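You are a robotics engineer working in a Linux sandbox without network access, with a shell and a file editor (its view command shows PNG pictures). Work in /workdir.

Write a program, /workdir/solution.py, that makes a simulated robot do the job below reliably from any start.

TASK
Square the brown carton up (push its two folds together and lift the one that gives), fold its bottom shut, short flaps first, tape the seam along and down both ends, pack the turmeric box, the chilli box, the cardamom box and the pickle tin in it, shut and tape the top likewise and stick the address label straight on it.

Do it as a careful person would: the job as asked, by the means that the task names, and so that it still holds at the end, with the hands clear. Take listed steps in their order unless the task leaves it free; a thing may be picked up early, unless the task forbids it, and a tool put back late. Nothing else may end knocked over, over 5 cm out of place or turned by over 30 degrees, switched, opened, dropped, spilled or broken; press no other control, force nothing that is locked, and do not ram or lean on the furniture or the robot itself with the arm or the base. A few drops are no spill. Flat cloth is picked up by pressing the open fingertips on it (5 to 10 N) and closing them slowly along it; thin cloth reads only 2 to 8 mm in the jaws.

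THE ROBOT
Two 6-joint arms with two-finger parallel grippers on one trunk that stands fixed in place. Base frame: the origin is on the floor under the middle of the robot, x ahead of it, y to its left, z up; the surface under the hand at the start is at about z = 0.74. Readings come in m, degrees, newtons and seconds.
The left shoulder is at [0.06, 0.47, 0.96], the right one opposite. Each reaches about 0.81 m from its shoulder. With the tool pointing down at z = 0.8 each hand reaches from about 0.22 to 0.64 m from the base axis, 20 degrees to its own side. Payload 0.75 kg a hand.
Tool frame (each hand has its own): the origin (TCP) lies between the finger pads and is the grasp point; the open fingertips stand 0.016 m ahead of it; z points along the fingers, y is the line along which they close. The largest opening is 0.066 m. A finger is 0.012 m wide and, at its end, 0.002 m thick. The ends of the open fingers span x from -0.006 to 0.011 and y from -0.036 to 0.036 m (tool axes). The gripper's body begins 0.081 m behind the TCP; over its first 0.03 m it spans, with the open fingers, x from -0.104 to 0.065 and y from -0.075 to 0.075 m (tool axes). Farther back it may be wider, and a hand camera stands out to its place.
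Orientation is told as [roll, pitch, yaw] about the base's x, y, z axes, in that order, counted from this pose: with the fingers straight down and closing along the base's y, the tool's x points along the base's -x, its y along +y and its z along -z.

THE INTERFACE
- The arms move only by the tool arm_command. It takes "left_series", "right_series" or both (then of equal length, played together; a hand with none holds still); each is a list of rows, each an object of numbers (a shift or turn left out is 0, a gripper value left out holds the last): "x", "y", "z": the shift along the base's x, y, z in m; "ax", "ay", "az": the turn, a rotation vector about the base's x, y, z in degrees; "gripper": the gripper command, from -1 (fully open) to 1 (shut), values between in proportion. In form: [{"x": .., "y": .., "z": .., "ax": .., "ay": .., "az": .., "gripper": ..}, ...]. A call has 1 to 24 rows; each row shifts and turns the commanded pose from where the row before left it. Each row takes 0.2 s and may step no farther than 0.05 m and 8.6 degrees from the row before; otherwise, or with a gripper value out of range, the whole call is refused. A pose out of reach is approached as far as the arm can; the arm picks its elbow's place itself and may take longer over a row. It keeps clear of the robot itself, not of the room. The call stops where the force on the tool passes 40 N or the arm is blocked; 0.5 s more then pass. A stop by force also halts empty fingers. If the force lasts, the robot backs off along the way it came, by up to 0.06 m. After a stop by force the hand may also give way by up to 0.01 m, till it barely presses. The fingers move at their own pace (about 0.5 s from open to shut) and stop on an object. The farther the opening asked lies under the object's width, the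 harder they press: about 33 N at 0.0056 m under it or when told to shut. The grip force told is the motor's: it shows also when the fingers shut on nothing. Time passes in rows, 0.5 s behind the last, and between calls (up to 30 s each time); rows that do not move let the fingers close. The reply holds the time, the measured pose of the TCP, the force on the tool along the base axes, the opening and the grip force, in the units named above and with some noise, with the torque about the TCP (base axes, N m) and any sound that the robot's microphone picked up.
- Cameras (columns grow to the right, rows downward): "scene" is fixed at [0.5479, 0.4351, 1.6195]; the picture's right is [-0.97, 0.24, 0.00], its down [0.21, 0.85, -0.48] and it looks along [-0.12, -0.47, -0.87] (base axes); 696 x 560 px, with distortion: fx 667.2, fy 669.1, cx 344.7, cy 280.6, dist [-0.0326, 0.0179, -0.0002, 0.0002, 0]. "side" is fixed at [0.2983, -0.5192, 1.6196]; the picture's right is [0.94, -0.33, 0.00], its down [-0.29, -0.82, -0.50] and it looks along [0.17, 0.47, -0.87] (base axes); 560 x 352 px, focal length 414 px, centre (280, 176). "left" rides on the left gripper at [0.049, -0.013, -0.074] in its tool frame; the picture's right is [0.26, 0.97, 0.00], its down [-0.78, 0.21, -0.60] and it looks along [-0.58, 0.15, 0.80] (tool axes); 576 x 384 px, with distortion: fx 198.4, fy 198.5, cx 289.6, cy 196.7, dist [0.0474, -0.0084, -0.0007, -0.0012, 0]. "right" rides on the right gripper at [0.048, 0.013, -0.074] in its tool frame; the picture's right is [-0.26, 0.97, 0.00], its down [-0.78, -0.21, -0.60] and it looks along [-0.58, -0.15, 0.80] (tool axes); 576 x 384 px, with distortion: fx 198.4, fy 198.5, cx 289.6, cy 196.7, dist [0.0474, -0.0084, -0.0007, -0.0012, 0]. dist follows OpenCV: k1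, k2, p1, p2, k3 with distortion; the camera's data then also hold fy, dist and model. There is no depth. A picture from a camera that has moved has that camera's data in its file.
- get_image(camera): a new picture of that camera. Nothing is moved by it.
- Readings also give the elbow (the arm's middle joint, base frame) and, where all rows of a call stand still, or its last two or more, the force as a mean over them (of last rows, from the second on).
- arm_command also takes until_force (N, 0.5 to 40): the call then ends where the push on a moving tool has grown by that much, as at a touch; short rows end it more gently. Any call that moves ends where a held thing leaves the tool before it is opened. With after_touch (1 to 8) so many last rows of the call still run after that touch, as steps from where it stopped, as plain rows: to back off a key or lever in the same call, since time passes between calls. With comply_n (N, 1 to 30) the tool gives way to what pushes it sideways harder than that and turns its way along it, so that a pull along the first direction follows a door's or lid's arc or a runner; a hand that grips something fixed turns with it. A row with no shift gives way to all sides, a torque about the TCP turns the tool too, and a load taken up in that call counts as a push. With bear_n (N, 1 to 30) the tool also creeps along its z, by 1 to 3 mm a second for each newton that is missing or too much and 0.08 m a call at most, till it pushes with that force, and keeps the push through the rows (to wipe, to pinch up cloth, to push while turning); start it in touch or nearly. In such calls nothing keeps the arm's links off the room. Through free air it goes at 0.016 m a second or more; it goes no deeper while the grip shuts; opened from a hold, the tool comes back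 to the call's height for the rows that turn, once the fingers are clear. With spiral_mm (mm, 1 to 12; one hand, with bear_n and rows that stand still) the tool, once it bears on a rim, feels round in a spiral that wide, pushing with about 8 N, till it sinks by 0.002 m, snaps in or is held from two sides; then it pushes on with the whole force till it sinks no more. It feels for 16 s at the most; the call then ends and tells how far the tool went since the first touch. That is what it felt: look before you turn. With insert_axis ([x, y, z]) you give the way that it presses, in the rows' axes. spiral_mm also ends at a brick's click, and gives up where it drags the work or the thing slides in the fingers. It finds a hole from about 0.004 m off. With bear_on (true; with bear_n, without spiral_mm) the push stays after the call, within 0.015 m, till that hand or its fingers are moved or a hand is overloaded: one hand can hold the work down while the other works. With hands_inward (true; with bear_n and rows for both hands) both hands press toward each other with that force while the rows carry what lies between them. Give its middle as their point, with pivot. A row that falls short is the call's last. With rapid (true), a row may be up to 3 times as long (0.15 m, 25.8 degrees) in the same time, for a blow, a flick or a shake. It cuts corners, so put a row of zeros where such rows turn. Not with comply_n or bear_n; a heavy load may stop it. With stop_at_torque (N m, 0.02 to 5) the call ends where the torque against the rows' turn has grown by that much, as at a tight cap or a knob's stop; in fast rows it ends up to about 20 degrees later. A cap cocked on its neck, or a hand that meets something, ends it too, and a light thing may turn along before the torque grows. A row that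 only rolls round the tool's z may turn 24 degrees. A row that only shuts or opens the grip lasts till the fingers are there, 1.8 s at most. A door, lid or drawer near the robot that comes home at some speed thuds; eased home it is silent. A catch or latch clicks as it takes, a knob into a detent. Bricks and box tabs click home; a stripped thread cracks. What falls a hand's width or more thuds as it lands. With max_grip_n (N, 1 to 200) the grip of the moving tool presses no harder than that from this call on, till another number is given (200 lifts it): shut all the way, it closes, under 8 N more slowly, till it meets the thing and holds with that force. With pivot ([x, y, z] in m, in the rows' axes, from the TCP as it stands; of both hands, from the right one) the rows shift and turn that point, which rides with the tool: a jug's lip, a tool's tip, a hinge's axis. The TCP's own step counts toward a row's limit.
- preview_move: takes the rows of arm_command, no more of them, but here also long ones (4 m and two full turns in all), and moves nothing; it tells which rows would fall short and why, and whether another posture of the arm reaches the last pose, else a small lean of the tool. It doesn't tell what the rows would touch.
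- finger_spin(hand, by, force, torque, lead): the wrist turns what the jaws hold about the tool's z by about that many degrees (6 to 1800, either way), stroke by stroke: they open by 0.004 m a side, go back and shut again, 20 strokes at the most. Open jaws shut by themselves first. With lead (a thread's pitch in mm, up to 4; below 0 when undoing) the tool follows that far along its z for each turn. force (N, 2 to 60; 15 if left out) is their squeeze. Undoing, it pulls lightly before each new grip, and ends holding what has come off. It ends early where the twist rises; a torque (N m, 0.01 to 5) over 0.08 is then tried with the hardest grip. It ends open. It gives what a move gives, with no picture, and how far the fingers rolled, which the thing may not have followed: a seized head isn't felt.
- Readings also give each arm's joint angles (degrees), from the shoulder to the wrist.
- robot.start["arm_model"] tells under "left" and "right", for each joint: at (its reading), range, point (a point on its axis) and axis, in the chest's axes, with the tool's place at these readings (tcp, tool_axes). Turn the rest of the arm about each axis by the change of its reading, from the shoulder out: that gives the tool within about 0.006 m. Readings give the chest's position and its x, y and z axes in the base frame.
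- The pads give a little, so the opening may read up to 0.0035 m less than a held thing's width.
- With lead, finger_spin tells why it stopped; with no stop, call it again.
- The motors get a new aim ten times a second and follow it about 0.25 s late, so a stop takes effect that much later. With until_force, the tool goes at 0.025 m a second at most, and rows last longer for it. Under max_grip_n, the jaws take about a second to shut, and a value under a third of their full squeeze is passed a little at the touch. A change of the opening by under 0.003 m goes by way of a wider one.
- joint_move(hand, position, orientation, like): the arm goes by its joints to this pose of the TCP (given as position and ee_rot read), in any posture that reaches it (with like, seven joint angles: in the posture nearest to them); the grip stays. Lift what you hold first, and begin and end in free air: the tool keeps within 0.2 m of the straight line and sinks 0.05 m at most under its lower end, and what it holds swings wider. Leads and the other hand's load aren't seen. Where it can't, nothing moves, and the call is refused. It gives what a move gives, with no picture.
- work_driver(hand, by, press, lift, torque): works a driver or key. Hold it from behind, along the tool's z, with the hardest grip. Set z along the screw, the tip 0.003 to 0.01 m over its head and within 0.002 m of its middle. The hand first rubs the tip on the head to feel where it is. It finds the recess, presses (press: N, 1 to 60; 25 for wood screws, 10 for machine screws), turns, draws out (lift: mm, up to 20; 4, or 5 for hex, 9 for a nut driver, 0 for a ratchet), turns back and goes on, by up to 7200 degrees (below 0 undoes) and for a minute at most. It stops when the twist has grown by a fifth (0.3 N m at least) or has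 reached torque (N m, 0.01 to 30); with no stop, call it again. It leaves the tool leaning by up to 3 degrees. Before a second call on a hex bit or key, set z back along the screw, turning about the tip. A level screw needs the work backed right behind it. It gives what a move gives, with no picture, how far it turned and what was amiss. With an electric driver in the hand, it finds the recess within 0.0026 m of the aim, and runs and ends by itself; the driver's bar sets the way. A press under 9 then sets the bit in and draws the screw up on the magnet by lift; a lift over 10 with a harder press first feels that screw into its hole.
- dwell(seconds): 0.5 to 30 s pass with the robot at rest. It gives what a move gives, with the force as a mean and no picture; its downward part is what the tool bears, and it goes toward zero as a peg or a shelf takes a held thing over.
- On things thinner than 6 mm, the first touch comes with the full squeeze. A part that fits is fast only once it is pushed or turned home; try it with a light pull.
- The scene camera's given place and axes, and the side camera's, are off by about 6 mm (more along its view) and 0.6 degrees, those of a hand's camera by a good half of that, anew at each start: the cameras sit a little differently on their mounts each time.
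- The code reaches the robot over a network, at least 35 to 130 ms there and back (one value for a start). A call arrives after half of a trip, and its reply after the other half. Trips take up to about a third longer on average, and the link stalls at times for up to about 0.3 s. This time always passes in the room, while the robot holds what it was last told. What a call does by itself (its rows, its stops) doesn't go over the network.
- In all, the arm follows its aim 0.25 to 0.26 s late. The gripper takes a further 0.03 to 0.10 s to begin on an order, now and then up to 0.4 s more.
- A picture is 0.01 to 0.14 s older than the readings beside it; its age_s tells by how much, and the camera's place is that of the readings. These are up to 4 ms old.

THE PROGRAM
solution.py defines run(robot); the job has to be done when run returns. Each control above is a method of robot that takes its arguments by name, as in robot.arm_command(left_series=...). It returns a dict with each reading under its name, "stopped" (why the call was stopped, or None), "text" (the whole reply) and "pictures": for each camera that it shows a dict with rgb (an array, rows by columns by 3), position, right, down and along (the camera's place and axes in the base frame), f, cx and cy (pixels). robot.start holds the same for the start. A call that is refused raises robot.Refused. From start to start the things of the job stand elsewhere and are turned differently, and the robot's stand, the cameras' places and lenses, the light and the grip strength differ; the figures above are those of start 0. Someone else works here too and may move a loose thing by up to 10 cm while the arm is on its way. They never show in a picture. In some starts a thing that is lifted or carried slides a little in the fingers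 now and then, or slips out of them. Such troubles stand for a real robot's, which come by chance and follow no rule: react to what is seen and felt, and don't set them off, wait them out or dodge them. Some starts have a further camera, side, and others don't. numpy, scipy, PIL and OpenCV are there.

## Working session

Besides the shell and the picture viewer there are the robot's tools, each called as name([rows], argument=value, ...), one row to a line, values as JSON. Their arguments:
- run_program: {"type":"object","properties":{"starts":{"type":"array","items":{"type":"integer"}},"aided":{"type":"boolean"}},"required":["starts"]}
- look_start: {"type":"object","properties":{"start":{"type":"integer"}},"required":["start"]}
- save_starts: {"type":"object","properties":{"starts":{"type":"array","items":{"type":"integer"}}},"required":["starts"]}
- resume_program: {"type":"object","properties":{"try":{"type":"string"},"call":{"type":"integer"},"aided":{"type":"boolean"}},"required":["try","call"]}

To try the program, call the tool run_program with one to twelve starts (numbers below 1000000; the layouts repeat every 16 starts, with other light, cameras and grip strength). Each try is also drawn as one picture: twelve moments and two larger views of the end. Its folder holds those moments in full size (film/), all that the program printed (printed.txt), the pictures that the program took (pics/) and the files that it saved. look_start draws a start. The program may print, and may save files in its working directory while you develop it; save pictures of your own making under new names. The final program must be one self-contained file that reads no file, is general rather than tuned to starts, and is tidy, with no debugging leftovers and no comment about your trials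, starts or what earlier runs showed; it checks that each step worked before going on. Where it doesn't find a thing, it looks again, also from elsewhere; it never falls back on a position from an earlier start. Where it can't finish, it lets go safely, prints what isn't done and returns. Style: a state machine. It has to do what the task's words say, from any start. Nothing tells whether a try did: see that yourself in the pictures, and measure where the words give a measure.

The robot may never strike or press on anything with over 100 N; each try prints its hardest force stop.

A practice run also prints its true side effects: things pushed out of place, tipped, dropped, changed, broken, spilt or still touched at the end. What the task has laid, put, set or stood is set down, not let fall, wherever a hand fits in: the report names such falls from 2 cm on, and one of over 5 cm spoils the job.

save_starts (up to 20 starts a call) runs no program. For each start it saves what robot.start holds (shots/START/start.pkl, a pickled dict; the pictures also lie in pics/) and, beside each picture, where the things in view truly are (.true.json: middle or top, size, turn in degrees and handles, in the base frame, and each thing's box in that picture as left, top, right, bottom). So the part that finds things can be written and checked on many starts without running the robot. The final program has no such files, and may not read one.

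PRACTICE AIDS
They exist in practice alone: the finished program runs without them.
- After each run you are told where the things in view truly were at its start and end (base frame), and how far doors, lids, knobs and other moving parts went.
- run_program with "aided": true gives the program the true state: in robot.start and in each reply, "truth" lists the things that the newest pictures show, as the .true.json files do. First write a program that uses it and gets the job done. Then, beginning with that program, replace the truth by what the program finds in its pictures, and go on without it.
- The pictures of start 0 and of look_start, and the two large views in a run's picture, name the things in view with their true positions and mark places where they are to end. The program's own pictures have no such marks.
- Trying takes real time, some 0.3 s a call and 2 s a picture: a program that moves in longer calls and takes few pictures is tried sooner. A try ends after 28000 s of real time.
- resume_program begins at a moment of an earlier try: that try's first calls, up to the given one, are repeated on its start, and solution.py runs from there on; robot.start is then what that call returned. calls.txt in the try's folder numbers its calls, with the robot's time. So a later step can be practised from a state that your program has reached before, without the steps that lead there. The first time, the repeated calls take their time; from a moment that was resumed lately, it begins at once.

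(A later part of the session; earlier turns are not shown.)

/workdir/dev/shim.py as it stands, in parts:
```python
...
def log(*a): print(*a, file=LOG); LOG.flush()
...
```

```bash
cd /workdir && cat src/40_sight.py
```

```text
# ---------------------------------------------------------------- sight

def ramp(value, low, high):
    return np.clip((value - low) / (high - low), 0, 1)


# How well a colour fits each kind, from 0 to 1. It is given by its logarithmic brightness, its
# red over green and its green over blue, each less that of the table.
KINDS = {
    "card": lambda v, r, y: (ramp(r * 0.65 + y * 0.75, 0.09, 0.19) * ramp(r, 0.02, 0.07) * ramp(r, 0.6, 0.5)
                             * ramp(y, 0.9, 0.7) * ramp(v, -1.9, -1.6)),
    "tape": lambda v, r, y: ramp(r * 0.5 + y * 0.85, 0.36, 0.5) * ramp(r, 0.85, 0.7) * ramp(r, 0.1, 0.2),
    "red": lambda v, r, y: ramp(r - 0.6 * np.maximum(y, 0), 0.2, 0.55) * ramp(v, -2.6, -2.3),
    "yellow": lambda v, r, y: ramp(y - 1.8 * np.maximum(r, 0), 0.1, 0.45) * ramp(r, -0.15, -0.05) * ramp(v, -2.2, -1.9),
    "green": lambda v, r, y: ramp(-r, 0.12, 0.35) * ramp(y, -0.2, -0.05) * ramp(v, -2.4, -2.1),
    "tin": lambda v, r, y: ramp(-y - r * 0.5, 0.03, 0.13) * ramp(-r, 1.2, 1.0),
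    "paper": lambda v, r, y: ramp(v, -0.65, -0.3) * ramp(r * 0.65 + y * 0.75, 0.14, 0.02),
    "dark": lambda v, r, y: ramp(-v, 0.45, 0.75) * ramp(r * 0.65 + y * 0.75, 0.06, -0.02) * ramp(r, -0.5, -0.35)
    * ramp(y, -0.65, -0.5),
    "table": lambda v, r, y: ramp(np.hypot(r, y), 0.12, 0.07) * ramp(v, -0.6, -0.4),
}

Marks = namedtuple("Marks", "solid local pixels normals sigma tried")


class Camera:
    """How a camera truly sits, as a shift and turn in its own axes, and the table's colour in it."""
    SPREAD = vec(0.006, 0.006, 0.01, 0.6, 0.6, 0.6)

    def __init__(self, name, arm=None):
        self.name, self.arm = name, arm
        self.seat, self.white = np.zeros(6), None
        self.spread = self.SPREAD * (0.6 if arm else 1)

    def balance(self, views, points):
        """Take the commonest light, pale colour at the points as the table's."""
        seen = [(view, view.project(points)) for view in views if view.camera is self]
        colours = np.log(np.vstack([cv2.blur(view.colours(pixels), (2, 2))[view.holds(pixels)]
                                    for view, pixels in seen]) + 6)
        tints = colours - colours.mean(axis=1, keepdims=True)
        tinted, blue = np.ptp(tints, axis=1), colours[:, 2]
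        chosen = tinted < np.median(tinted[blue >= np.percentile(blue, 75)]) + 0.12
        chosen &= blue > np.percentile(blue, 90) - 0.3
        unclipped = colours.max(axis=1) < np.log(256)
        if unclipped[chosen].mean() > 0.1:
            chosen &= unclipped
        self.white = np.median(tints[chosen], axis=0) + np.median(colours[chosen].mean(axis=1))


class View:
    """One picture."""

    def __init__(self, camera, picture):
        self.camera = camera
        self.screens = ()  # boxes that may hide what is looked for
        self.rgb = np.asarray(picture["rgb"], np.float32)
        self.given = vec(*picture["position"]), np.column_stack([picture[k] for k in ("right", "down", "along")])
        self.focal = vec(picture["f"], picture.get("fy", picture["f"]))
        self.centre = vec(picture["cx"], picture["cy"])
        self.lens = vec(*picture.get("dist", np.zeros(5)))
        if camera.arm:
            self.angles = camera.arm.reading
            self.hand_as_read = camera.arm.chain(self.angles)[2:]
        self.locate()

    def locate(self):
        """Work out the true place and axes from the present calibration."""
        place, axes = self.given
        if self.camera.arm:
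            self.hand = self.camera.arm.chain(self.angles + self.camera.arm.offset)[2:]
            twist = self.hand[1] @ self.hand_as_read[1].T
            place, axes = self.hand[0] + twist @ (place - self.hand_as_read[0]), twist @ axes
        self.place, self.axes = place + axes @ self.camera.seat[:3], axes @ turn(self.camera.seat[3:])

    def project(self, points):
        seen = (points - self.place) @ self.axes
        x, y = np.moveaxis(seen[..., :2] / np.maximum(seen[..., 2:], 1e-3), -1, 0)
        k1, k2, p1, p2, k3 = self.lens
        r2 = np.minimum(x * x + y * y, 4)
        gain, xy = 1 + r2 * (k1 + r2 * (k2 + r2 * k3)), np.clip(x * y, -2, 2)
        return self.centre + self.focal * np.stack([x * gain + 2 * p1 * xy + p2 * (r2 + 2 * np.minimum(x * x, 4)),
                                                    y * gain + 2 * p2 * xy + p1 * (r2 + 2 * np.minimum(y * y, 4))], -1)

    def holds(self, pixels, margin=3):
        return np.all((pixels > margin) & (pixels < vec(*self.rgb.shape[1::-1]) - 1 - margin), axis=-1)

    def shows(self, points):
        return np.all([self.holds(self.project(points))] + [~box.hit(self.place, points, 1) for box in self.screens], axis=0)

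    def colours(self, pixels):
        """The colours at a table of pixel places."""
        return cv2.remap(self.rgb, np.clip(pixels, -9, 9999).astype(np.float32), None, cv2.INTER_LINEAR,
                         borderMode=cv2.BORDER_REPLICATE)

    def likeness(self, kind, colours):
        red, green, blue = np.moveaxis(np.log(colours + 6) - self.camera.white, -1, 0)
        return KINDS[kind]((red + green + blue) / 3, red - green, green - blue)

    def tint_step(self, points, outwards):
        """For rows of four points on a face of card: how far the inner two differ in tint from the outer; NaN where hidden."""
        pixels = self.project(points)
        colours = self.colours(pixels)
        tints = np.diff(np.log(colours + 6))
        plain = self.holds(pixels) & (self.likeness("dark", colours) < 0.5)
        plain[:, ::3] &= self.likeness("card", colours[:, ::3]) > 0.6
        facing = unit(self.place - points[0, 0]) @ outwards > 0.2
        steps = np.linalg.norm(tints[:, 1:3] - tints[:, ::3].mean(axis=1, keepdims=True), axis=2).min(axis=1)
        return np.where(plain.all(axis=1) & facing, steps, np.nan)

    def outline(self, solids):
        """Points on the outline of the coloured solids: solid, place in it, place, tangent and way out."""
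        found = []
        for index, (kind, solid) in enumerate(solids):
            spacing = max(0.003, 4 * norm(solid.middle - self.place) / self.focal[0], solid.half.max() / 15)
            local, tangents = solid.outline(self.place, spacing)
            points = solid.at(local)
            out = np.cross(tangents, points - self.place)
            out *= (np.sign(np.sum(out * (points - solid.middle), axis=1)) / np.linalg.norm(out, axis=1))[:, None]
            free = self.shows(points)
            for other_kind, other in solids:
                if other is not solid and other_kind == kind:
                    free &= ~other.hit(self.place, points + out * 0.001)
            found.append((np.full(free.sum(), index), local[free], points[free], tangents[free], out[free]))
        return [np.concatenate(column) for column in zip(*found)]

    def find_edges(self, solids, reach):
        """Look across the solids' outline, as far as `reach`, for where their colour ends."""
        solid, local, points, tangents, out = self.outline(solids)
        if not len(solid):
            return Marks(solid, local, local[:, :2], local[:, :2], local[:, 0], 0)
        pixels = self.project(points)
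        normals = (self.project(points + tangents * 1e-4) - pixels)[:, ::-1] * vec(1, -1)
        normals /= np.linalg.norm(normals, axis=1, keepdims=True) + 1e-12
        scale = np.sum((self.project(points + out * 1e-4) - pixels) * normals, axis=1) / 1e-4
        normals, scale = normals * np.sign(scale)[:, None], np.abs(scale)
        stride = normals * np.maximum(0.5, reach * scale / 12)[:, None]
        colours = self.colours(pixels[:, None] + np.arange(-18, 19)[:, None] * stride[:, None])
        like, dark = np.zeros(colours.shape[:2]), self.likeness("dark", colours)
        kinds = np.array([kind for kind, _ in solids])[solid]
        for kind in set(kinds):
            like[kinds == kind] = self.likeness(kind, colours[kinds == kind])
        steps = np.arange(-12, 13)
        fall = np.stack([like[:, k + 13:k + 18].mean(axis=1) - like[:, k + 19:k + 24].mean(axis=1) for k in steps], 1)
        shiny = np.log(colours[kinds == "tin"] + 20)  # shows any colour, so any sharp step counts
        fall[kinds == "tin"] = np.tanh(np.linalg.norm(shiny[:, 4:-8] - shiny[:, 8:-4], axis=2) / 0.4)
        best = np.argmax(fall - np.abs(steps) / 60, axis=1)
        rows, window = np.arange(len(best))[:, None], best[:, None] + np.arange(13)
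        near = colours[rows, window]
        contrast = near[:, :4].mean(axis=1) - near[:, -4:].mean(axis=1)
        slope = np.maximum(np.einsum("nkc,nc->nk", near[:, 1:-3] - near[:, 3:-1], contrast), 0) ** 2 + 1e-6
        pixels = pixels + stride * (steps[best] + slope @ np.arange(-4, 5) / slope.sum(axis=1))[:, None]
        within, without = dark[:, 12:18].mean(axis=1), dark[:, 19:25].mean(axis=1)
        clear = np.select([kinds == "paper", kinds == "tin"], [within < 0.8, without < 0.5], within + without < 0.5)
        good = (fall[rows[:, 0], best] > 0.4) & self.holds(pixels)
        good &= (kinds == "paper") | (dark[rows, window[:, 8:]].mean(axis=1) < 0.4)
        return Marks(solid[good], local[good], pixels[good], normals[good], np.hypot(0.5, scale[good] * 0.0008),
                     int(np.sum(clear | good)))

    def misfit(self, solids, marks):
        """How far the solids' outline lies from the marks, in standard errors."""
        middles, spans = (np.array(column)[marks.solid] for column in zip(*[(s.middle, s.axes * s.half) for _, s in solids]))
        pixels = self.project(middles + np.einsum("nij,nj->ni", spans, marks.local))
        return np.sum((pixels - marks.pixels) * marks.normals, axis=1) / marks.sigma


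class Fit(namedtuple("Fit", "values doubt support count")):
    """Values with their standard errors; the share of the outline in plain view, and the points, that lie on edges."""

    @property
    def merit(self):
        return self.count * self.support

    @property
    def sure(self):
        return self.support > (0.35 if self.count > 120 else 0.5) and self.count >= 20 and self.doubt[:2].max() < 0.003


def fit(build, start, spread, views, reaches, guess=None):
    """Adjust the values that `build` makes coloured solids from, till their outlines lie on edges in the views."""
    start, spread = np.asarray(start, float), np.asarray(spread, float)
    moved = np.zeros(len(start)) if guess is None else (guess - start) / spread
    for reach in reaches:
        solids = build(start + moved * spread)
        marks = [view.find_edges(solids, reach) for view in views]

        def misfit(change):
            changed = build(start + (moved + change) * spread)
            return np.concatenate([view.misfit(changed, m) for view, m in zip(views, marks)])
        errors, change = misfit(0), np.zeros(len(start))
        slopes = np.column_stack([(misfit(d) - errors) / 0.01 for d in np.eye(len(start)) * 0.01])
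        for tolerance in np.geomspace(reach / 0.0015, max(1.5, reach / 0.008), 6):
            weights = 0.15 / (1 + ((errors + slopes @ change) / tolerance) ** 2) ** 2
            normal = (slopes.T * weights) @ slopes + np.eye(len(start))
            change = -np.linalg.solve(normal, (slopes.T * weights) @ errors + moved)
        moved += change
    count = int(np.sum(np.abs(errors + slopes @ change) < 2.5))
    return Fit(start + moved * spread, np.sqrt(np.diag(np.linalg.inv(normal))) * spread,
               count / (sum(m.tried for m in marks) + 5), count)



class Eyes:
    """The cameras, and finding things with them."""
    CELL = 0.004  # of the maps that are searched

    def __init__(self, body):
        self.body = body
        arms = {arm.name: arm for arm in body.arms}
        self.cameras = {name: Camera(name, arms.get(name))
                        for name in sorted({"scene", *arms, *body.robot.start["pictures"]})}

    def look(self, *arms, fixed=True):
        """New views from the hands of these arms and from the fixed cameras."""
        return [View(camera, self.body.robot.get_image(camera=name)["pictures"][name])
                for name, camera in self.cameras.items() if (camera.arm in arms if camera.arm else fixed)]

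    def balance(self, views, points):
        for camera in self.cameras.values():
            camera.balance(views, points)

    def grid(self, area, height):
        x, y = np.meshgrid(*[np.arange(low, high, self.CELL) for low, high in area])
        return np.dstack([x, y, np.full(x.shape, height)])

    @staticmethod
    def overlay(views, points, kind):
        """What the views agree on at a grid of points: a colour, and edges as numbers of twice their slope's angle."""
        colour, edges, plain, held = 0, 0, 0.3, 0.5
        for view in views:
            colours, inside = view.colours(view.project(points)), view.shows(points)
            weight = inside * (1 if kind in ("tin", "paper") else 1 - view.likeness("dark", colours))
            down, across = np.gradient(np.log(colours + 20), axis=(0, 1))
            edge = np.sum((across + 1j * down) ** 2, axis=2)
            colour, plain = colour + weight * view.likeness(kind, colours), plain + weight
            edges, held = edges + inside * edge / (np.abs(edge) + 0.01), held + inside
        return colour / plain - 0.3 * ramp(plain, 0.3, 1), edges / held

    def find_table(self, things, views):
        """The table's near and left edge: the plainest straight lines beyond the things on it."""
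        height, near, left = things[0].table, min(thing.x for thing in things), max(thing.y for thing in things)
        points = self.grid(((0.16, near - 0.01), (-0.7, left)), height)
        lines = self.overlay(views, points, "card")[1].real.mean(axis=0)
        near = points[0, lines.argmax(), 0] if lines.max() > 0.2 else near - 0.03
        points = self.grid(((near, near + 0.2), (left + 0.02, left + 0.3)), height)
        lines = -self.overlay(views, points, "card")[1].real.mean(axis=1)
        return Table(height, near, points[lines.argmax(), 0, 1] if lines.max() > 0.12 else left + 0.03)

    def guesses(self, thing, views, area, others=()):
        """Where the views, laid over each other at the thing's height, show its colour and outline; best first."""
        kind, patch = thing.patch()
        points = self.grid(area, patch.middle[2] + (0 if kind == "card" else patch.half[2]))
        colour, edges = self.overlay(views, points, kind)
        free = np.all([box.distance(points) > 0.01 for box in others] + [points[..., 0] > 0], axis=0)
        reach = self.CELL * (norm(patch.half[:2]) // self.CELL + 3)
        near, found = self.grid([(-reach, reach + 1e-6)] * 2, 0), []
        for yaw in thing.YAWS:
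            turned = replace(thing, x=0, y=0, yaw=yaw)
            patch = turned.patch()[1]
            face = ramp(-patch._replace(middle=NONE, half=patch.half + UP).distance(near), -self.CELL, self.CELL)
            down, across = np.gradient(face)
            rim = (across + 1j * down) ** 2
            score = free * (cv2.filter2D(colour, -1, face / face.sum()) / 2 + (
                cv2.filter2D(edges.real, -1, rim.real) + cv2.filter2D(edges.imag, -1, rim.imag)) / np.abs(rim).sum())
            x, y, _ = points[np.unravel_index(score.argmax(), score.shape)] - patch.middle
            found.append((score.max(), replace(turned, x=x, y=y)))
        return [guess for _, guess in sorted(found, key=lambda item: -item[0])]

    @staticmethod
    def refine(thing, views, reaches=(0.016, 0.008, 0.004)):
        found = fit(lambda values: thing.with_values(values).solids(), thing.values, thing.spread, views, reaches)
        return thing.with_values(found.values), found

    def search(self, thing, views, area, others=()):
        """The thing where it fits the views best, and that fit."""
        near, found = self.refine(thing, views)
        if found.sure and found.support > 0.75:
            return near, found
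        fits = [self.refine(guess, views, (0.03, 0.016, 0.008, 0.004))
                for guess in [thing] + self.guesses(thing, views, area, others)[:7]]
        far, best = max(fits, key=lambda pair: pair[1].merit)
        if best.merit < 1.1 * found.merit:
            return near, found
        return replace(far, yaw=thing.yaw + wrap(far.yaw - thing.yaw, thing.PERIOD)), best

    def calibrate(self, things, views, reaches):
        """Fit the joints' offsets, the cameras' seats, the table's height and the things to all views at once."""
        arms, cameras = self.body.arms, list(self.cameras.values())

        def placed(values):
            parts = iter(np.split(values, np.cumsum([6] * (2 + len(cameras)) + [3] * len(things))))
            for arm in arms:
                arm.offset = next(parts)
            for camera in cameras:
                camera.seat = next(parts)
            for view in views:
                view.locate()
            return [replace(thing.with_values(part), table=values[-1]) for thing, part in zip(things, parts)]
        known = ([(np.zeros(6), arm.OFFSET_SPREAD, arm.offset) for arm in arms]
                 + [(np.zeros(6), camera.spread, camera.seat) for camera in cameras]
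                 + [(thing.values, thing.spread, thing.values) for thing in things] + [([TABLE], [0.004], [things[0].table])])
        start, spread, guess = map(np.concatenate, zip(*known))
        found = fit(lambda values: [solid for thing in placed(values) for solid in thing.solids()],
                    start, spread, views, reaches, guess)
        return placed(found.values), found
```

```bash
cd /workdir && cat dev/shim.py dev/tail.py dev/b.sh dev/dry.sh dev/x21.py dev/J.py dev/gg.py
```

```text
# ======================= DEV ONLY
import pickle, base64, json, time, traceback, sys, functools
np.set_printoptions(precision=4, suppress=True, linewidth=170)
LOG = open('log.txt', 'w'); CALL0 = 0; JOB = None; STOP = lambda job, name, n: False
def log(*a): print(*a, file=LOG); LOG.flush()
def mm(v): return '(' + ' '.join('%d' % round(x * 1000) for x in v) + ')'
def ii(v): return '[' + ' '.join('%d' % round(x) for x in v) + ']'
class Rec:
    def __init__(s, r): s._r = r; s.start = r.start; s.Refused = r.Refused; s.n = 0; s.truth = {}; s.last = r.start
    def __getattr__(s, n):
        def f(**k):
            t0 = s.last.get('t', 0); o = getattr(s._r, n)(**k); s.n += 1
            if 'left_position' in o: s.last = o
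            rows = len(k.get('left_series') or k.get('right_series') or [])
            if o.get('stopped') or (rows and o['t'] - t0 < .2 * rows): log('  !!', n, s.n + CALL0, o.get('t'), str(o.get('stopped'))[:150], '|', '' if o.get('stopped') else o['text'][-350:].replace('\n', ' '))
            if o.get('heard'): log('  heard', s.n + CALL0, str(o['heard'])[:200])
            for t in o.get('truth') or []: s.truth[t['name']] = t
            if n == 'get_image' and 'DRY' not in globals():
                with open('shots.pkl', 'ab') as fh: pickle.dump(dict(call=s.n + CALL0, camera=k['camera'], pic={a: (cv2.imencode('.png', b)[1] if a == 'rgb' else b) for a, b in o['pictures'][k['camera']].items()}, truth=o.get('truth'), read={a: b for a, b in s.last.items() if 'joint' in a or 'width' in a or a == 't'}), fh)
            return o
        return f
def call(): return JOB.body.robot.n + CALL0
def brief(t):
    return '%s %s yaw %.1f' % (type(t).__name__, mm(t.foot[:2]), t.yaw) + (' corner %.1f flaps %s' % (t.corner, ii(t.flaps)) if isinstance(t, Carton) else ' corner %.1f' % t.corner if isinstance(t, Tube) else '')
def true_text(name):
    th = JOB.body.robot.truth; s = ''
    if name == 'carton':
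        for n in sorted(th):
            if 'now' in th[n] and 'carton' in n and ('wall' not in n or 'left' in n) and abs(th[n]['now']) > 2: s += ' %s=%d' % (''.join(w[0] for w in n.split()[2:]), th[n]['now'])
    t = th.get({'carton': 'brown carton', 'gun': 'red tape gun', 'feeder': 'address label'}.get(name, name))
    JOB.body.robot.truth = {}
    return (' | true %s y%s t%s' % (mm(t['centre']), t.get('yaw'), t.get('tilt')) if t else '') + s
def patch(cls, name):
    def deco(f):
        old = getattr(cls, name)
        @functools.wraps(old)
        def new(self, *a, **k): return f(lambda: old(self, *a, **k), self, *a, **k)
        setattr(cls, name, new)
    return deco
def caller():
    return next((f'{f.name}:{f.lineno}' for f in traceback.extract_stack()[::-1] if f.name not in ('caller', 'new', '_', '<lambda>', 'move', 'move_one', 'move_both', 'reach', 'reach_one', 'reach_both', '<dictcomp>', 'see', 'approach', '<listcomp>')), '')
@patch(Body, 'move')
def _(do, b, left=None, right=None, **k):
    who = caller()
    try: return do()
    finally:
        if not who.startswith('correct'):
            log('   m', call(), who, *['| %s %s e%s F%s w%.1f q5=%d T%.2f' % (a.name[0], mm(a.now.place), mm(a.now.place - a.goal.place), ii(b.robot.last[a.name + '_ft_force']), a.width * 1000, a.reading[4], vec(*b.robot.last[a.name + '_torque']) @ a.chain(a.reading)[3][:, 2]) for a, p in zip(b.arms, (left, right)) if p is not None])
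@patch(Body, 'approach')
def _(do, b, arm, *a, **k):
    t = b.time; r = do(); log('   a', call(), caller(), arm.name[0], mm(arm.now.place), 'e' + mm(arm.now.place - arm.goal.place), ii(arm.reading), '%.1fs' % (b.time - t)); return r
@patch(Eyes, 'search')
def _(do, e, thing, *a, **k):
    t = time.process_time(); seen, f = do(); e.last = 'sup %.2f n %d doubt %s cpu %.1f' % (f.support, f.count, mm(f.doubt[:2] * 10), time.process_time() - t); e.seen = seen
    if JOB and not JOB.things: log('  found', getattr(seen, 'name', ''), brief(seen), e.last)
    return seen, f
@patch(Bench, 'update')
def _(do, j, name, views):
    r = do(); log('  see', call(), name, 'NOT SURE' if r is None else 'moved %.1f' % (r * 1000), brief(j.eyes.seen), j.eyes.last, true_text(name)); return r
for _n in ('see_gun_in_hand', 'see_label', 'tape_gaps', 'squaring_site', 'take_label'):
    @patch(Job, _n)
    def _(do, j, *a, _n=_n, **k):
        t = time.process_time(); r = do()
        log('  ' + _n, call(), {'see_gun_in_hand': lambda: (mm(r.at(Gun.ROLLER)), ii(rotvec(r.axes @ np.diag([1, -1, -1])))), 'squaring_site': lambda: (brief(r[0]), [g.name for g in r[1]])}.get(_n, lambda: r)(), 'cpu %.1f' % (time.process_time() - t)); return r
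class _U(pickle.Unpickler):
    def find_class(s, m, n): return globals()[n] if n in globals() and not m.startswith(('numpy', 'builtins', 'collections', 'scipy')) else super().find_class(m, n)
class Halt(Exception): pass
SEEN = Counter()
for _n in [n for n in vars(Job) if callable(getattr(Job, n)) and n[0] != '_' and n not in ('park', 'let_go', 'see_gun_in_hand', 'see_label', 'tape_gaps', 'squaring_site', 'take_label')]:
    @patch(Job, _n)
    def _(do, j, _n=_n):
        global FIRST
        if FIRST: name, FIRST = FIRST, None; return getattr(j, name)
        r = j.body.robot; SEEN[_n] += 1; log('==', _n, 'call', call(), 't', j.body.time, 'cpu %.0f' % time.process_time())
        c = call(); j.body.robot = None; pickle.dump((c, j, {k: v for k, v in r.last.items() if k not in ('pictures', 'truth')}, _n), open('ck_%d.pkl' % c, 'wb')); j.body.robot = r
        if STOP(j, _n, SEEN[_n]): raise Halt
        try: return do()
        except Exception as e: log('  XX', repr(e), [f'{f.name}:{f.lineno}' for f in traceback.extract_tb(e.__traceback__) if f.name not in ('new', '_', '<lambda>')]); raise
        finally:
            if _n == 'find_things': log('  table', mm(j.table), [a.offset.round(1) for a in j.arms], *['\n    %s %s' % (n, brief(t)) for n, t in j.things.items()])
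FIRST = None; _run, _Job = run, Job
def run(robot):
    global CALL0, JOB, FIRST
    import io, types
    m = types.ModuleType(__name__); m.__dict__.update(globals()); sys.modules.setdefault(__name__, m); sys.modules[__name__].__dict__.update(globals())
    robot = Rec(robot)
    if 'left_position' not in robot.start: robot.start = robot.last = robot.dwell(seconds=.5)
    if robot.start['t'] > 1:
        q = lambda d: vec(*d['left_joint angles'], *d['right_joint angles'], d['t'] / 10)
        CALL0, JOB, _, FIRST = min((_U(io.BytesIO(base64.b64decode(v))).load() for v in RESUME), key=lambda a: norm(q(a[2]) - q(robot.start)))
        JOB.body.robot = robot; JOB.body.take(robot.start)
        for a in JOB.arms: a.__dict__ = dict(Arm(a.name).__dict__, **a.__dict__)
        robot.start = dict(robot.start, pictures={}); JOB.__dict__ = dict(Job(robot).__dict__, **JOB.__dict__)
    else: JOB = Job(robot)
    Job.__new__ = lambda *a: JOB; Job.__init__ = lambda *a: None
    try: _run(robot)
    except Halt: print('halted')
    log('== END call', call(), 't', JOB.body.time)
@patch(Arm, 'first_possible')
def _(do, a, paths, boxes=()):
    r = do()
    if boxes: log('  way', [p is r for p in paths].index(True))
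    return r
@patch(View, 'tint_step')
def _(do, v, p, o):
    r = do()
    if np.isfinite(r).any() and 'DRY' not in globals(): log('    tint', v.camera.name, ii(o * 10), ' '.join('-' if x != x else '%d' % (x * 100) for x in r))
    return r
_run = run
def run(robot): _run(Rec(robot))
#!/bin/bash
# b.sh 'python tail' [run_dir:call ...] : builds solution.py = src + shim + tail (+ embedded checkpoints)
cd /workdir; X=$1; shift; cat src/*.py dev/shim.py > solution.py; if [ -f "$X" ]; then cat $X; else echo "$X"; fi >> solution.py
python3 - "$@" >> solution.py <<'P'
import sys,base64
print('RESUME =',[base64.b64encode(open('/workdir/runs/%s/ck_%s.pkl'%tuple(a.split(':')),'rb').read()).decode() for a in sys.argv[1:]])
P
python3 -m py_compile solution.py
#!/bin/bash
cd /workdir; export OMP_NUM_THREADS=1 OPENBLAS_NUM_THREADS=1; printf '%s\n' "$@" | xargs -P2 -I{} sh -c 'python3 dev/dry2.py {} 2>&1 | uniq | head -${H:-4} | sed "s/^/{}: /" | cut -c1-330'
# drop the gun on purpose and recover, three times
N=[0]
def _mr(j):
    N[0]+=1
    if N[0]>3: raise Halt
    log('== DROP',N[0],call()); j.take_gun(); b=j.body
    if N[0]==2: b.swing(j.right,j.HANGING[0])
    if N[0]==3: b.move(right=j.right.by(vec(-.06,-.1,-.15)))
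    if N[0]==1: b.by_joints(j.right,j.right.aim+vec(0,0,0,0,35,0))
    b.move(right=Goal(opening=.04)); b.take(b.robot.dwell(seconds=.5)); b.move(right=Goal(opening=0))
    if 'DRY' in globals(): j.right.hold(None); j.things['gun']=FallenGun(*((.454,-.689,97),(.5,-.5,-130),(.4,-.5,5))[N[0]-1],j.table.height,180*(N[0]!=2))
    raise Trouble('dropped')
_mr.__name__='make_room'; Job.make_room=_mr
Job.judge_opening=lambda j: j.make_room
STOP=lambda j,n,k: n=='recover' and k>9
exec(open('/workdir/dev/V.py').read())
def job_of(s):
    class R: start=start_of(s); Refused=Exception
    global JOB
    JOB=j=Job(Rec(R)); j.things,j.table,off=_U(open('/workdir/dev/layouts.pkl','rb')).load()[s%16]
    for a,o in zip(j.arms,off): a.offset=o; a.aim=Body.REST
    return j
def ck(run,c=None):
    global JOB
    fs=sorted(glob.glob(f'/workdir/runs/{run}/ck_*.pkl'),key=lambda f:int(f.split('ck_')[1][:-4])); f=fs[-1] if c is None else f'/workdir/runs/{run}/ck_{c}.pkl'
    JOB=j=_U(open(f,'rb')).load()[1]; return j
def views_of(run,j,a,b):
    o=[]
    for s in shots(run):
        if a<=s['call']<=b:
            for arm in j.arms: arm.reading=np.delete(np.asarray(s['read'][arm.name+'_joint angles'],float),2); arm.width=s['read'][arm.name+'_gripper_width']
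            v=View(j.eyes.cameras[s['camera']],s['pic']); v.call=s['call']; v.truth={t['name']:t for t in s['truth'] or []}; o.append(v)
    return o
def logline(run,pat): return [l for l in open(f'/workdir/runs/{run}/log.txt') if pat in l]
def ck_after(run,c):
    cs=sorted(int(f.split('ck_')[1][:-4]) for f in glob.glob(f'/workdir/runs/{run}/ck_*.pkl')); return ck(run,next((k for k in cs if k>=c),cs[-1]))
def faces(run,c,px=1000):
    """rectified right end | top | left end from the views up to call c"""
    j=ck_after(run,c); V=views_of(run,j,c-len(j.eyes.cameras)+1,c); C=j.carton; e=(C.LENGTH+C.BOARD)/2; T=np.arange(-.07,.07,1/px); o=[]
    for P,n in (([(-e,u) for u in np.arange(-.09,.004,1/px)],-C.along),([(a,.006) for a in np.arange(-e,e,1/px)],UP),([(e,u) for u in np.arange(.004,-.09,-1/px)],C.along)):
        G=np.array([C.at(a,0,u) for a,u in P])[None]+T[:,None,None]*C.across
        v=max(V,key=lambda v:unit(v.place-G.mean((0,1)))@n*v.holds(v.project(G)).mean()); im=v.colours(v.project(G)); o+=[im*150/np.median(im[...,0]),np.full((len(T),3,3),255.)]
    return np.hstack(o)
exec(open('/workdir/dev/J.py').read())
def gaps(j,tilt=63,roll=0,ac=.064,al=.075,slants=range(40,75,2)):
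    c,L,R=j.carton,j.left,j.right; jaws=Gun.in_jaws(np.zeros(6)); R.point=jaws.at(Gun.ROLLER); roller=partial(j.roller,jaws)
    for slant in slants:
        ax=leaning(-heading(c.yaw+slant),tilt)@about_z(roll)
        if plan_lines({L:[Goal(c.at(0.08, 0, 0.03)),Goal(c.at(al+.025,ac+.004,.035),ax),Goal(c.at(al-.015,ac,0))]},{L:L.aim}): break
    else: return print('no reach')
    q=L.follow(L.aim,Goal(c.at(al,ac,.008),ax)); q=L.postures(Goal(c.at(al,ac,.008),ax))[0] if q is None else q; B=L.balls(q,.01); o=[]
    way=[roller(a,.018,7) for a in (0,.05,.1)]+j.roll_down(roller,*((80,8) if c.upright else (92,0)),6)
    for a,b in zip(way,way[1:]):
        g=[]
        for p in np.linspace(0,1,6):
            G=between(a,b,p); f=Frame(G.place-G.axes@R.point,G.axes).carrying(jaws)
            bx=[x for _,x in Gun(0,0,0,0).solids(f)[1:]]+[Box(f.at((.11,.01,-.028)),f.axes,vec(.05,.04,.002)),Box(f.at((.2,-.02,-.028)),f.axes,vec(.045,.022,.002))]
            d=np.min([x.distance(B[:,:3])-B[:,3] for x in bx],0); g.append((d.min(),d.argmin()))
        o.append('%d/%d'%(min(g)[0]*1000,min(g)[1]))
    print(tilt,roll,ac,al,"slant",slant,ii(q),*sorted(set(o),key=lambda s:int(s.split("/")[0]))[:3],"carton %d"%(1000*clearance(B[np.linalg.norm(B[:,:3]-c.at(al,ac,0),axis=1)>.03],c.boxes())),'things %d'%(1000*clearance(B,j.obstacles('carton'))))
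if len(sys.argv)>1:
  for a in sys.argv[1:]:
    run,c=a.split(':'); gaps(ck(run,int(c)))
```

```bash
cd /workdir && cat > dev/tt.py <<'E'
import sys,glob,re,numpy as np,warnings
warnings.simplefilter('ignore')
for pat in sys.argv[1:]:
  for d in sorted(glob.glob(f'/workdir/runs/{pat}*')):
    cur={}
    for l in open(d+'/log.txt'):
        m=re.match(r'\s+tint (\w+) \[(-?\d+) (-?\d+) (-?\d+)\] (.*)',l)
        if m:
            k='S' if int(m[4])>5 else 'L' if int(m[3])>0 else 'R'
            v=np.array([np.nan if x=='-' else float(x) for x in m[5].split()]); cur[k]=np.fmax(cur.get(k,v),v)
        if 'tape_gaps' in l and l.startswith('  tape_gaps'):
            f=lambda v:' '.join('-' if x!=x else '%d'%x for x in v)
            s=cur.get('S',np.array([np.nan]))
            print(d.split('/')[-1].replace('start',''),l.split()[1],'R',f(cur.get('R',[])),'| L',f(cur.get('L',[])),'| S',f(np.sort(s)[[0,1,2,3]] if len(s)>3 else s),'m',f([np.nanmedian(s)]),re.findall(r"the ([\w ]+)'",l) or ''); cur={}
E
python3 dev/tt.py 059 060
```

```text
059_0 236 R 20 23 17 23 24 22 | L 18 18 14 16 15 16 | S 58 59 60 61 m 63 
059_0 561 R 32 33 30 32 31 31 | L 19 14 14 13 12 15 | S 57 58 58 59 m 61 
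059_1 259 R 23 20 22 22 21 19 | L 12 11 13 17 1 5 | S 0 0 0 0 m 1 ['seam']
059_1 348 R 29 30 31 31 28 31 | L 11 11 9 12 1 0 | S 0 0 0 0 m 1 ['seam']
059_1 418 R 25 25 28 25 25 26 | L 12 11 10 13 2 2 | S 0 0 0 0 m 1 ['seam']
059_1 489 R 14 15 15 13 15 17 | L 8 10 12 12 2 0 | S 0 0 0 0 m 1 ['seam']
059_11 227 R 23 21 19 20 18 20 | L 15 16 16 16 17 19 | S 58 61 61 61 m 62 
059_15 215 R 19 20 19 17 18 15 | L 25 23 23 25 11 16 | S 45 60 61 61 m 63 
059_2 238 R 34 33 30 27 27 24 | L 5 7 4 6 7 8 | S 57 60 60 60 m 63 
059_2 581 R 32 32 30 34 33 35 | L 11 12 12 12 16 21 | S 38 57 59 59 m 62 
059_3 256 R 15 14 17 15 15 17 | L 44 42 47 53 45 46 | S 58 58 59 59 m 63 
059_3 597 R 20 19 19 19 18 20 | L 29 25 17 2 1 2 | S 0 0 0 0 m 30 ['seam']
059_3 668 R 18 18 21 19 18 20 | L 13 13 13 11 10 10 | S 57 59 59 60 m 63 
059_37 273 R 34 30 27 28 28 30 | L 6 8 10 10 8 9 | S 59 60 61 61 m 64 
059_37 603 R 30 33 32 35 37 37 | L 9 7 6 9 11 12 | S 59 60 61 62 m 64 
059_4 297 R 39 36 34 35 33 36 | L 3 1 3 4 1 3 | S 0 0 0 0 m 1 ['left end', 'seam']
059_4 368 R 36 37 35 33 35 35 | L 8 5 7 7 7 6 | S 0 0 0 0 m 1 ['seam']
059_4 442 R 33 32 30 32 29 31 | L 7 4 7 6 7 8 | S 0 0 0 0 m 1 ['seam']
059_4 514 R 34 34 34 31 31 31 | L 7 4 3 6 7 7 | S 0 0 0 0 m 1 ['seam']
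059_40 305 R 33 32 28 29 32 28 | L 45 45 46 41 51 50 | S 46 56 56 58 m 62 
059_40 622 R 28 33 36 36 39 43 | L 19 17 19 17 19 20 | S 56 58 59 59 m 62 
059_42 234 R 27 27 23 22 25 25 | L 60 59 58 63 64 61 | S 57 58 60 60 m 63 
059_42 568 R 32 31 31 29 30 26 | L 21 22 22 23 21 26 | S 58 59 59 60 m 62 
059_7 283 R 26 27 25 26 28 28 | L 40 40 41 42 43 41 | S 58 60 60 61 m 63 
059_7 614 R 36 36 35 38 37 39 | L 27 28 27 29 33 32 | S 58 59 59 60 m 63 
059_9 269 R 37 38 43 40 37 35 | L 8 7 7 9 9 10 | S 56 57 59 60 m 63 
059_9 626 R 31 35 35 37 43 42 | L 12 16 15 14 3 1 | S 0 0 0 0 m 1 ['seam']
059_9 697 R 31 32 38 34 39 40 | L 12 13 14 18 16 15 | S 54 57 58 60 m 63 
060_1 301 R 29 28 25 26 24 27 | L 10 11 12 11 12 13 | S 56 59 59 60 m 62 
060_1 638 R 30 30 33 35 31 29 | L 9 9 8 10 10 8 | S 56 57 58 58 m 60 
060_11 230 R 16 16 17 16 16 16 | L 22 23 28 30 29 24 | S 49 60 61 61 m 63 
060_11 600 R 27 27 29 28 26 27 | L 25 22 22 23 22 25 | S 59 60 61 61 m 62 
060_15 230 R 22 22 21 18 22 21 | L 18 20 23 18 22 23 | S 47 47 59 60 m 61 
060_35 258 R 24 26 25 27 28 25 | L 58 58 56 61 65 71 | S 46 53 53 54 m 59 
060_38 251 R 20 21 17 21 20 20 | L 19 16 20 17 14 13 | S 53 59 60 61 m 63 
060_38 598 R 19 19 22 22 23 23 | L 29 27 23 21 19 23 | S 29 58 58 60 m 62 
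060_4 277 R 35 36 33 36 33 35 | L 7 6 5 7 10 11 | S 60 62 63 64 m 65 
060_4 614 R 37 41 40 43 42 43 | L 10 7 7 8 9 11 | S 61 62 62 62 m 65 
060_41 261 R 37 36 33 32 31 30 | L 31 26 26 26 29 29 | S 60 61 61 62 m 63 
060_41 582 R 31 32 32 36 39 42 | L 18 22 27 11 1 2 | S 0 1 1 1 m 2 ['seam']
060_41 659 R 28 30 30 34 35 34 | L 18 24 27 9 1 2 | S 60 60 60 61 m 62 
060_44 289 R 25 23 23 24 21 23 | L 15 18 20 19 21 24 | S 58 59 59 59 m 62 
060_44 603 R 34 32 31 30 29 28 | L 24 28 29 16 19 20 | S 60 61 62 62 m 63 
060_45 220 R 22 22 23 23 21 24 | L 13 13 14 16 13 14 | S 58 59 59 61 m 62 
060_45 567 R 34 35 34 35 29 26 | L 1 1 1 2 1 1 | S 1 57 58 60 m 62 ['left end']
060_45 640 R 32 33 34 31 30 32 | L 1 1 2 1 1 0 | S 57 58 59 59 m 61 ['left end']
060_45 714 R 33 35 35 35 32 32 | L 17 13 15 15 13 12 | S 58 59 60 60 m 61 
060_46 239 R 29 29 26 25 28 29 | L 10 8 10 12 15 16 | S 55 59 60 61 m 64 
060_46 574 R 35 34 34 39 41 38 | L 10 11 10 12 10 15 | S 47 55 58 61 m 63 
```

```bash
cd /workdir && cat dev/tl.py dev/f1.py; grep -c . runs/060_start4*/log.txt; for r in runs/059_* runs/060_*; do echo -n "$r: "; awk '/^== tape/{p=1;printf " || "} /^== check_tape/{p=0} p&&/heard/{h=$0; sub(/.*heard [0-9]+ /,"",h); gsub(/[^a-z ]/,"",h); last=h} p&&/ m .*(draw_tape|hold_beside)/{split($3,a,":"); if(last!=""){ r=(last~/rip/)?"r":""; s=(last~/snap/)?"S":""; printf "%s:%s%s ", a[2]%100,r,s}; last=""}' $r/log.txt; echo; done | sed 's/runs\///'
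```

```text
"""compact taping log: tl.py run[:k,k] ..."""
import sys,re
for a in sys.argv[1:]:
    run,_,ks=a.partition(':'); segs=[s for s in open(f'/workdir/runs/{run}/log.txt').read().split('\n== ') if s.startswith('tape ')]
    for k in ([int(x) for x in ks.split(',')] if ks else range(len(segs))):
        o=[];h=''
        for l in segs[k].split('\n'):
            if 'see_gun' in l: o.append(re.sub(r"[',]|cpu.*",'',l.split(' ',4)[4]))
            elif 'heard' in l: h+=''.join(w.strip()[0].upper() if 'snap' in w else w.strip()[0] for w in l.split(' ',4)[4].split(','))
            elif 'way' in l[:8] or 'XX' in l[:6] or '!!' in l[:6]: o.append(l.strip()[:70])
            elif l.startswith('   m') and re.search(r'draw_tape|roll_|tape_',l) and '| r' in l:
                m=re.search(r'e\((.*?)\) F.* w(\S+) q5=\S+ T(\S+)',l); e=[int(x) for x in m[1].split()]
                o.append('(%d %d) %s %s %s|'%(-e[0]*.47+e[1]*.88,e[2],m[2],m[3].replace('0.','.'),h)); h=''
        print(run[9:],k,*o)
import sys
exec(open('/workdir/dev/J.py').read())
rows=[]
for a in sys.argv[1:]:
    run,_,ks=a.partition(':')
    cs=[int(l.split()[1]) for l in logline(run,'  tape_gaps ')]; verd=[l.split(' ',4)[4].split('cpu')[0] for l in logline(run,'  tape_gaps ')]
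    for k in ([int(x) for x in ks.split(',')] if ks else range(len(cs))):
        im=np.clip(faces(run,cs[k],1100),0,255).astype(np.uint8)[20:-20].copy(); cv2.putText(im,'%s #%d %s'%(run[4:],k,verd[k].replace('the ','')),(110,12),0,.4,(255,255,255),1); rows.append(np.pad(im,((2,2),(4,4),(0,0))))
while len(rows)%3: rows.append(rows[0]*0)
cv2.imwrite('/workdir/v/a.png',np.vstack([np.hstack(rows[i:i+3]) for i in range(0,len(rows),3)])[...,::-1])
runs/060_start4/log.txt:396
runs/060_start41/log.txt:420
runs/060_start44/log.txt:397
runs/060_start45/log.txt:464
runs/060_start46/log.txt:368
059_start0:  || 57:r 68:r 70:r 73:r 75:r 76:r 77:S  || 57:r 68:r 70:r 73:r 75:r 76:r 77:S 
059_start1:  || 57:r 65:r 68:r 70:S 75:r 76:r 77:S  || 57:r 63:S  || 57:r 68:S  || 57:r 68:S  || 
059_start11:  || 57:r 68:r 70:r 73:r 75:r 77:S  || 57:r 65:r 70:S 75:r 
059_start15:  || 57:r 65:r 68:r 70:r 73:r 75:r 77:S 
059_start2:  || 57:r 65:r 68:r 70:r 73:r 75:r 76:r 77:S  || 57:r 65:r 68:r 70:r 73:r 75:r 76:r 77:S 
059_start3:  || 57:r 65:r 68:r 70:r 73:r 75:r 76:r 77:S  || 57:r 65:r 68:r 70:r 73:S 75:r 76:rS 77:S  || 57:r 65:r 68:r 70:r 73:r 75:r 77:S 
059_start37:  || 57:r 65:r 68:r 46:r 70:r 73:r 75:r 76:r 77:S  || 57:r 65:r 68:r 70:r 75:r 77:S 
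059_start4:  || 57:r 68:S  || 57:r 65:r 48:S 75:r 77:S  || 57:r 68:S  || 57:rS  || 
059_start40:  || 57:r 68:r 70:r 73:r 75:r 76:r 77:S  || 57:r 65:r 68:r 70:r 73:r 75:r 76:rS 77:S 
059_start42:  || 57:r 68:r 70:r 73:r 75:r 77:S  || 57:r 65:r 68:r 70:r 75:r 76:rS 77:S 
059_start7:  || 57:r 68:r 70:r 73:r 75:r 76:r 77:S  || 57:r 65:r 68:r 46:r 70:r 73:r 75:r 76:rS 77:S 
059_start9:  || 57:r 68:r 70:r 73:r 75:r 76:r 77:S  || 57:r 65:r 68:r 70:S 75:r 77:S  || 57:r 65:r 68:r 70:r 73:r 75:r 77:S 
060_start1:  || 84:r 92:r 96:r 98:r 0:r 2:r 3:r 4:S  || 84:r 96:r 98:r 0:r 2:r 3:rS 4:S 
060_start11:  || 84:r 96:r 98:r 2:r 3:r 4:S  || 84:r 92:r 96:r 98:r 0:r 2:r 3:rS 4:rS 
060_start15:  || 84:r 92:r 96:r 98:r 0:r 2:r 3:r 4:S  || 
060_start35:  || 84:r 96:r 98:r 0:r 2:r 3:r 4:S 
060_start38:  || 84:r 96:r 98:r 0:r 2:r 3:r 4:S  || 84:r 92:r 96:r 73:r 98:r 0:r 2:r 4:S 
060_start4:  || 84:r 96:r 98:r 0:r 2:r 3:r 4:S  || 84:rS 92:r 96:r 98:r 0:r 2:r 3:rS 4:S 
060_start41:  || 84:r 96:r 98:r 0:r 2:r 3:r 4:S  || 84:r 96:S 2:r 3:rS 4:S  || 84:rS 96:r 98:r 0:rS 
060_start44:  || 84:r 96:r 98:r 0:r 2:r 3:r 4:S  || 84:r 92:r 96:r 98:r 0:r 2:r 3:r 4:S 
060_start45:  || 84:r 92:r 96:r 98:r 0:r 2:r 3:r 4:S  || 84:r 92:r 96:r 98:r 4:S  || 84:r 92:r 96:r 98:r 0:r 4:S  || 84:rS 92:r 96:r 98:r 0:r 2:r 4:S 
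060_start46:  || 84:r 96:r 98:r 0:r 2:r 3:r 4:S  || 84:r 92:r 96:r 98:r 0:r 2:r 4:S 
```

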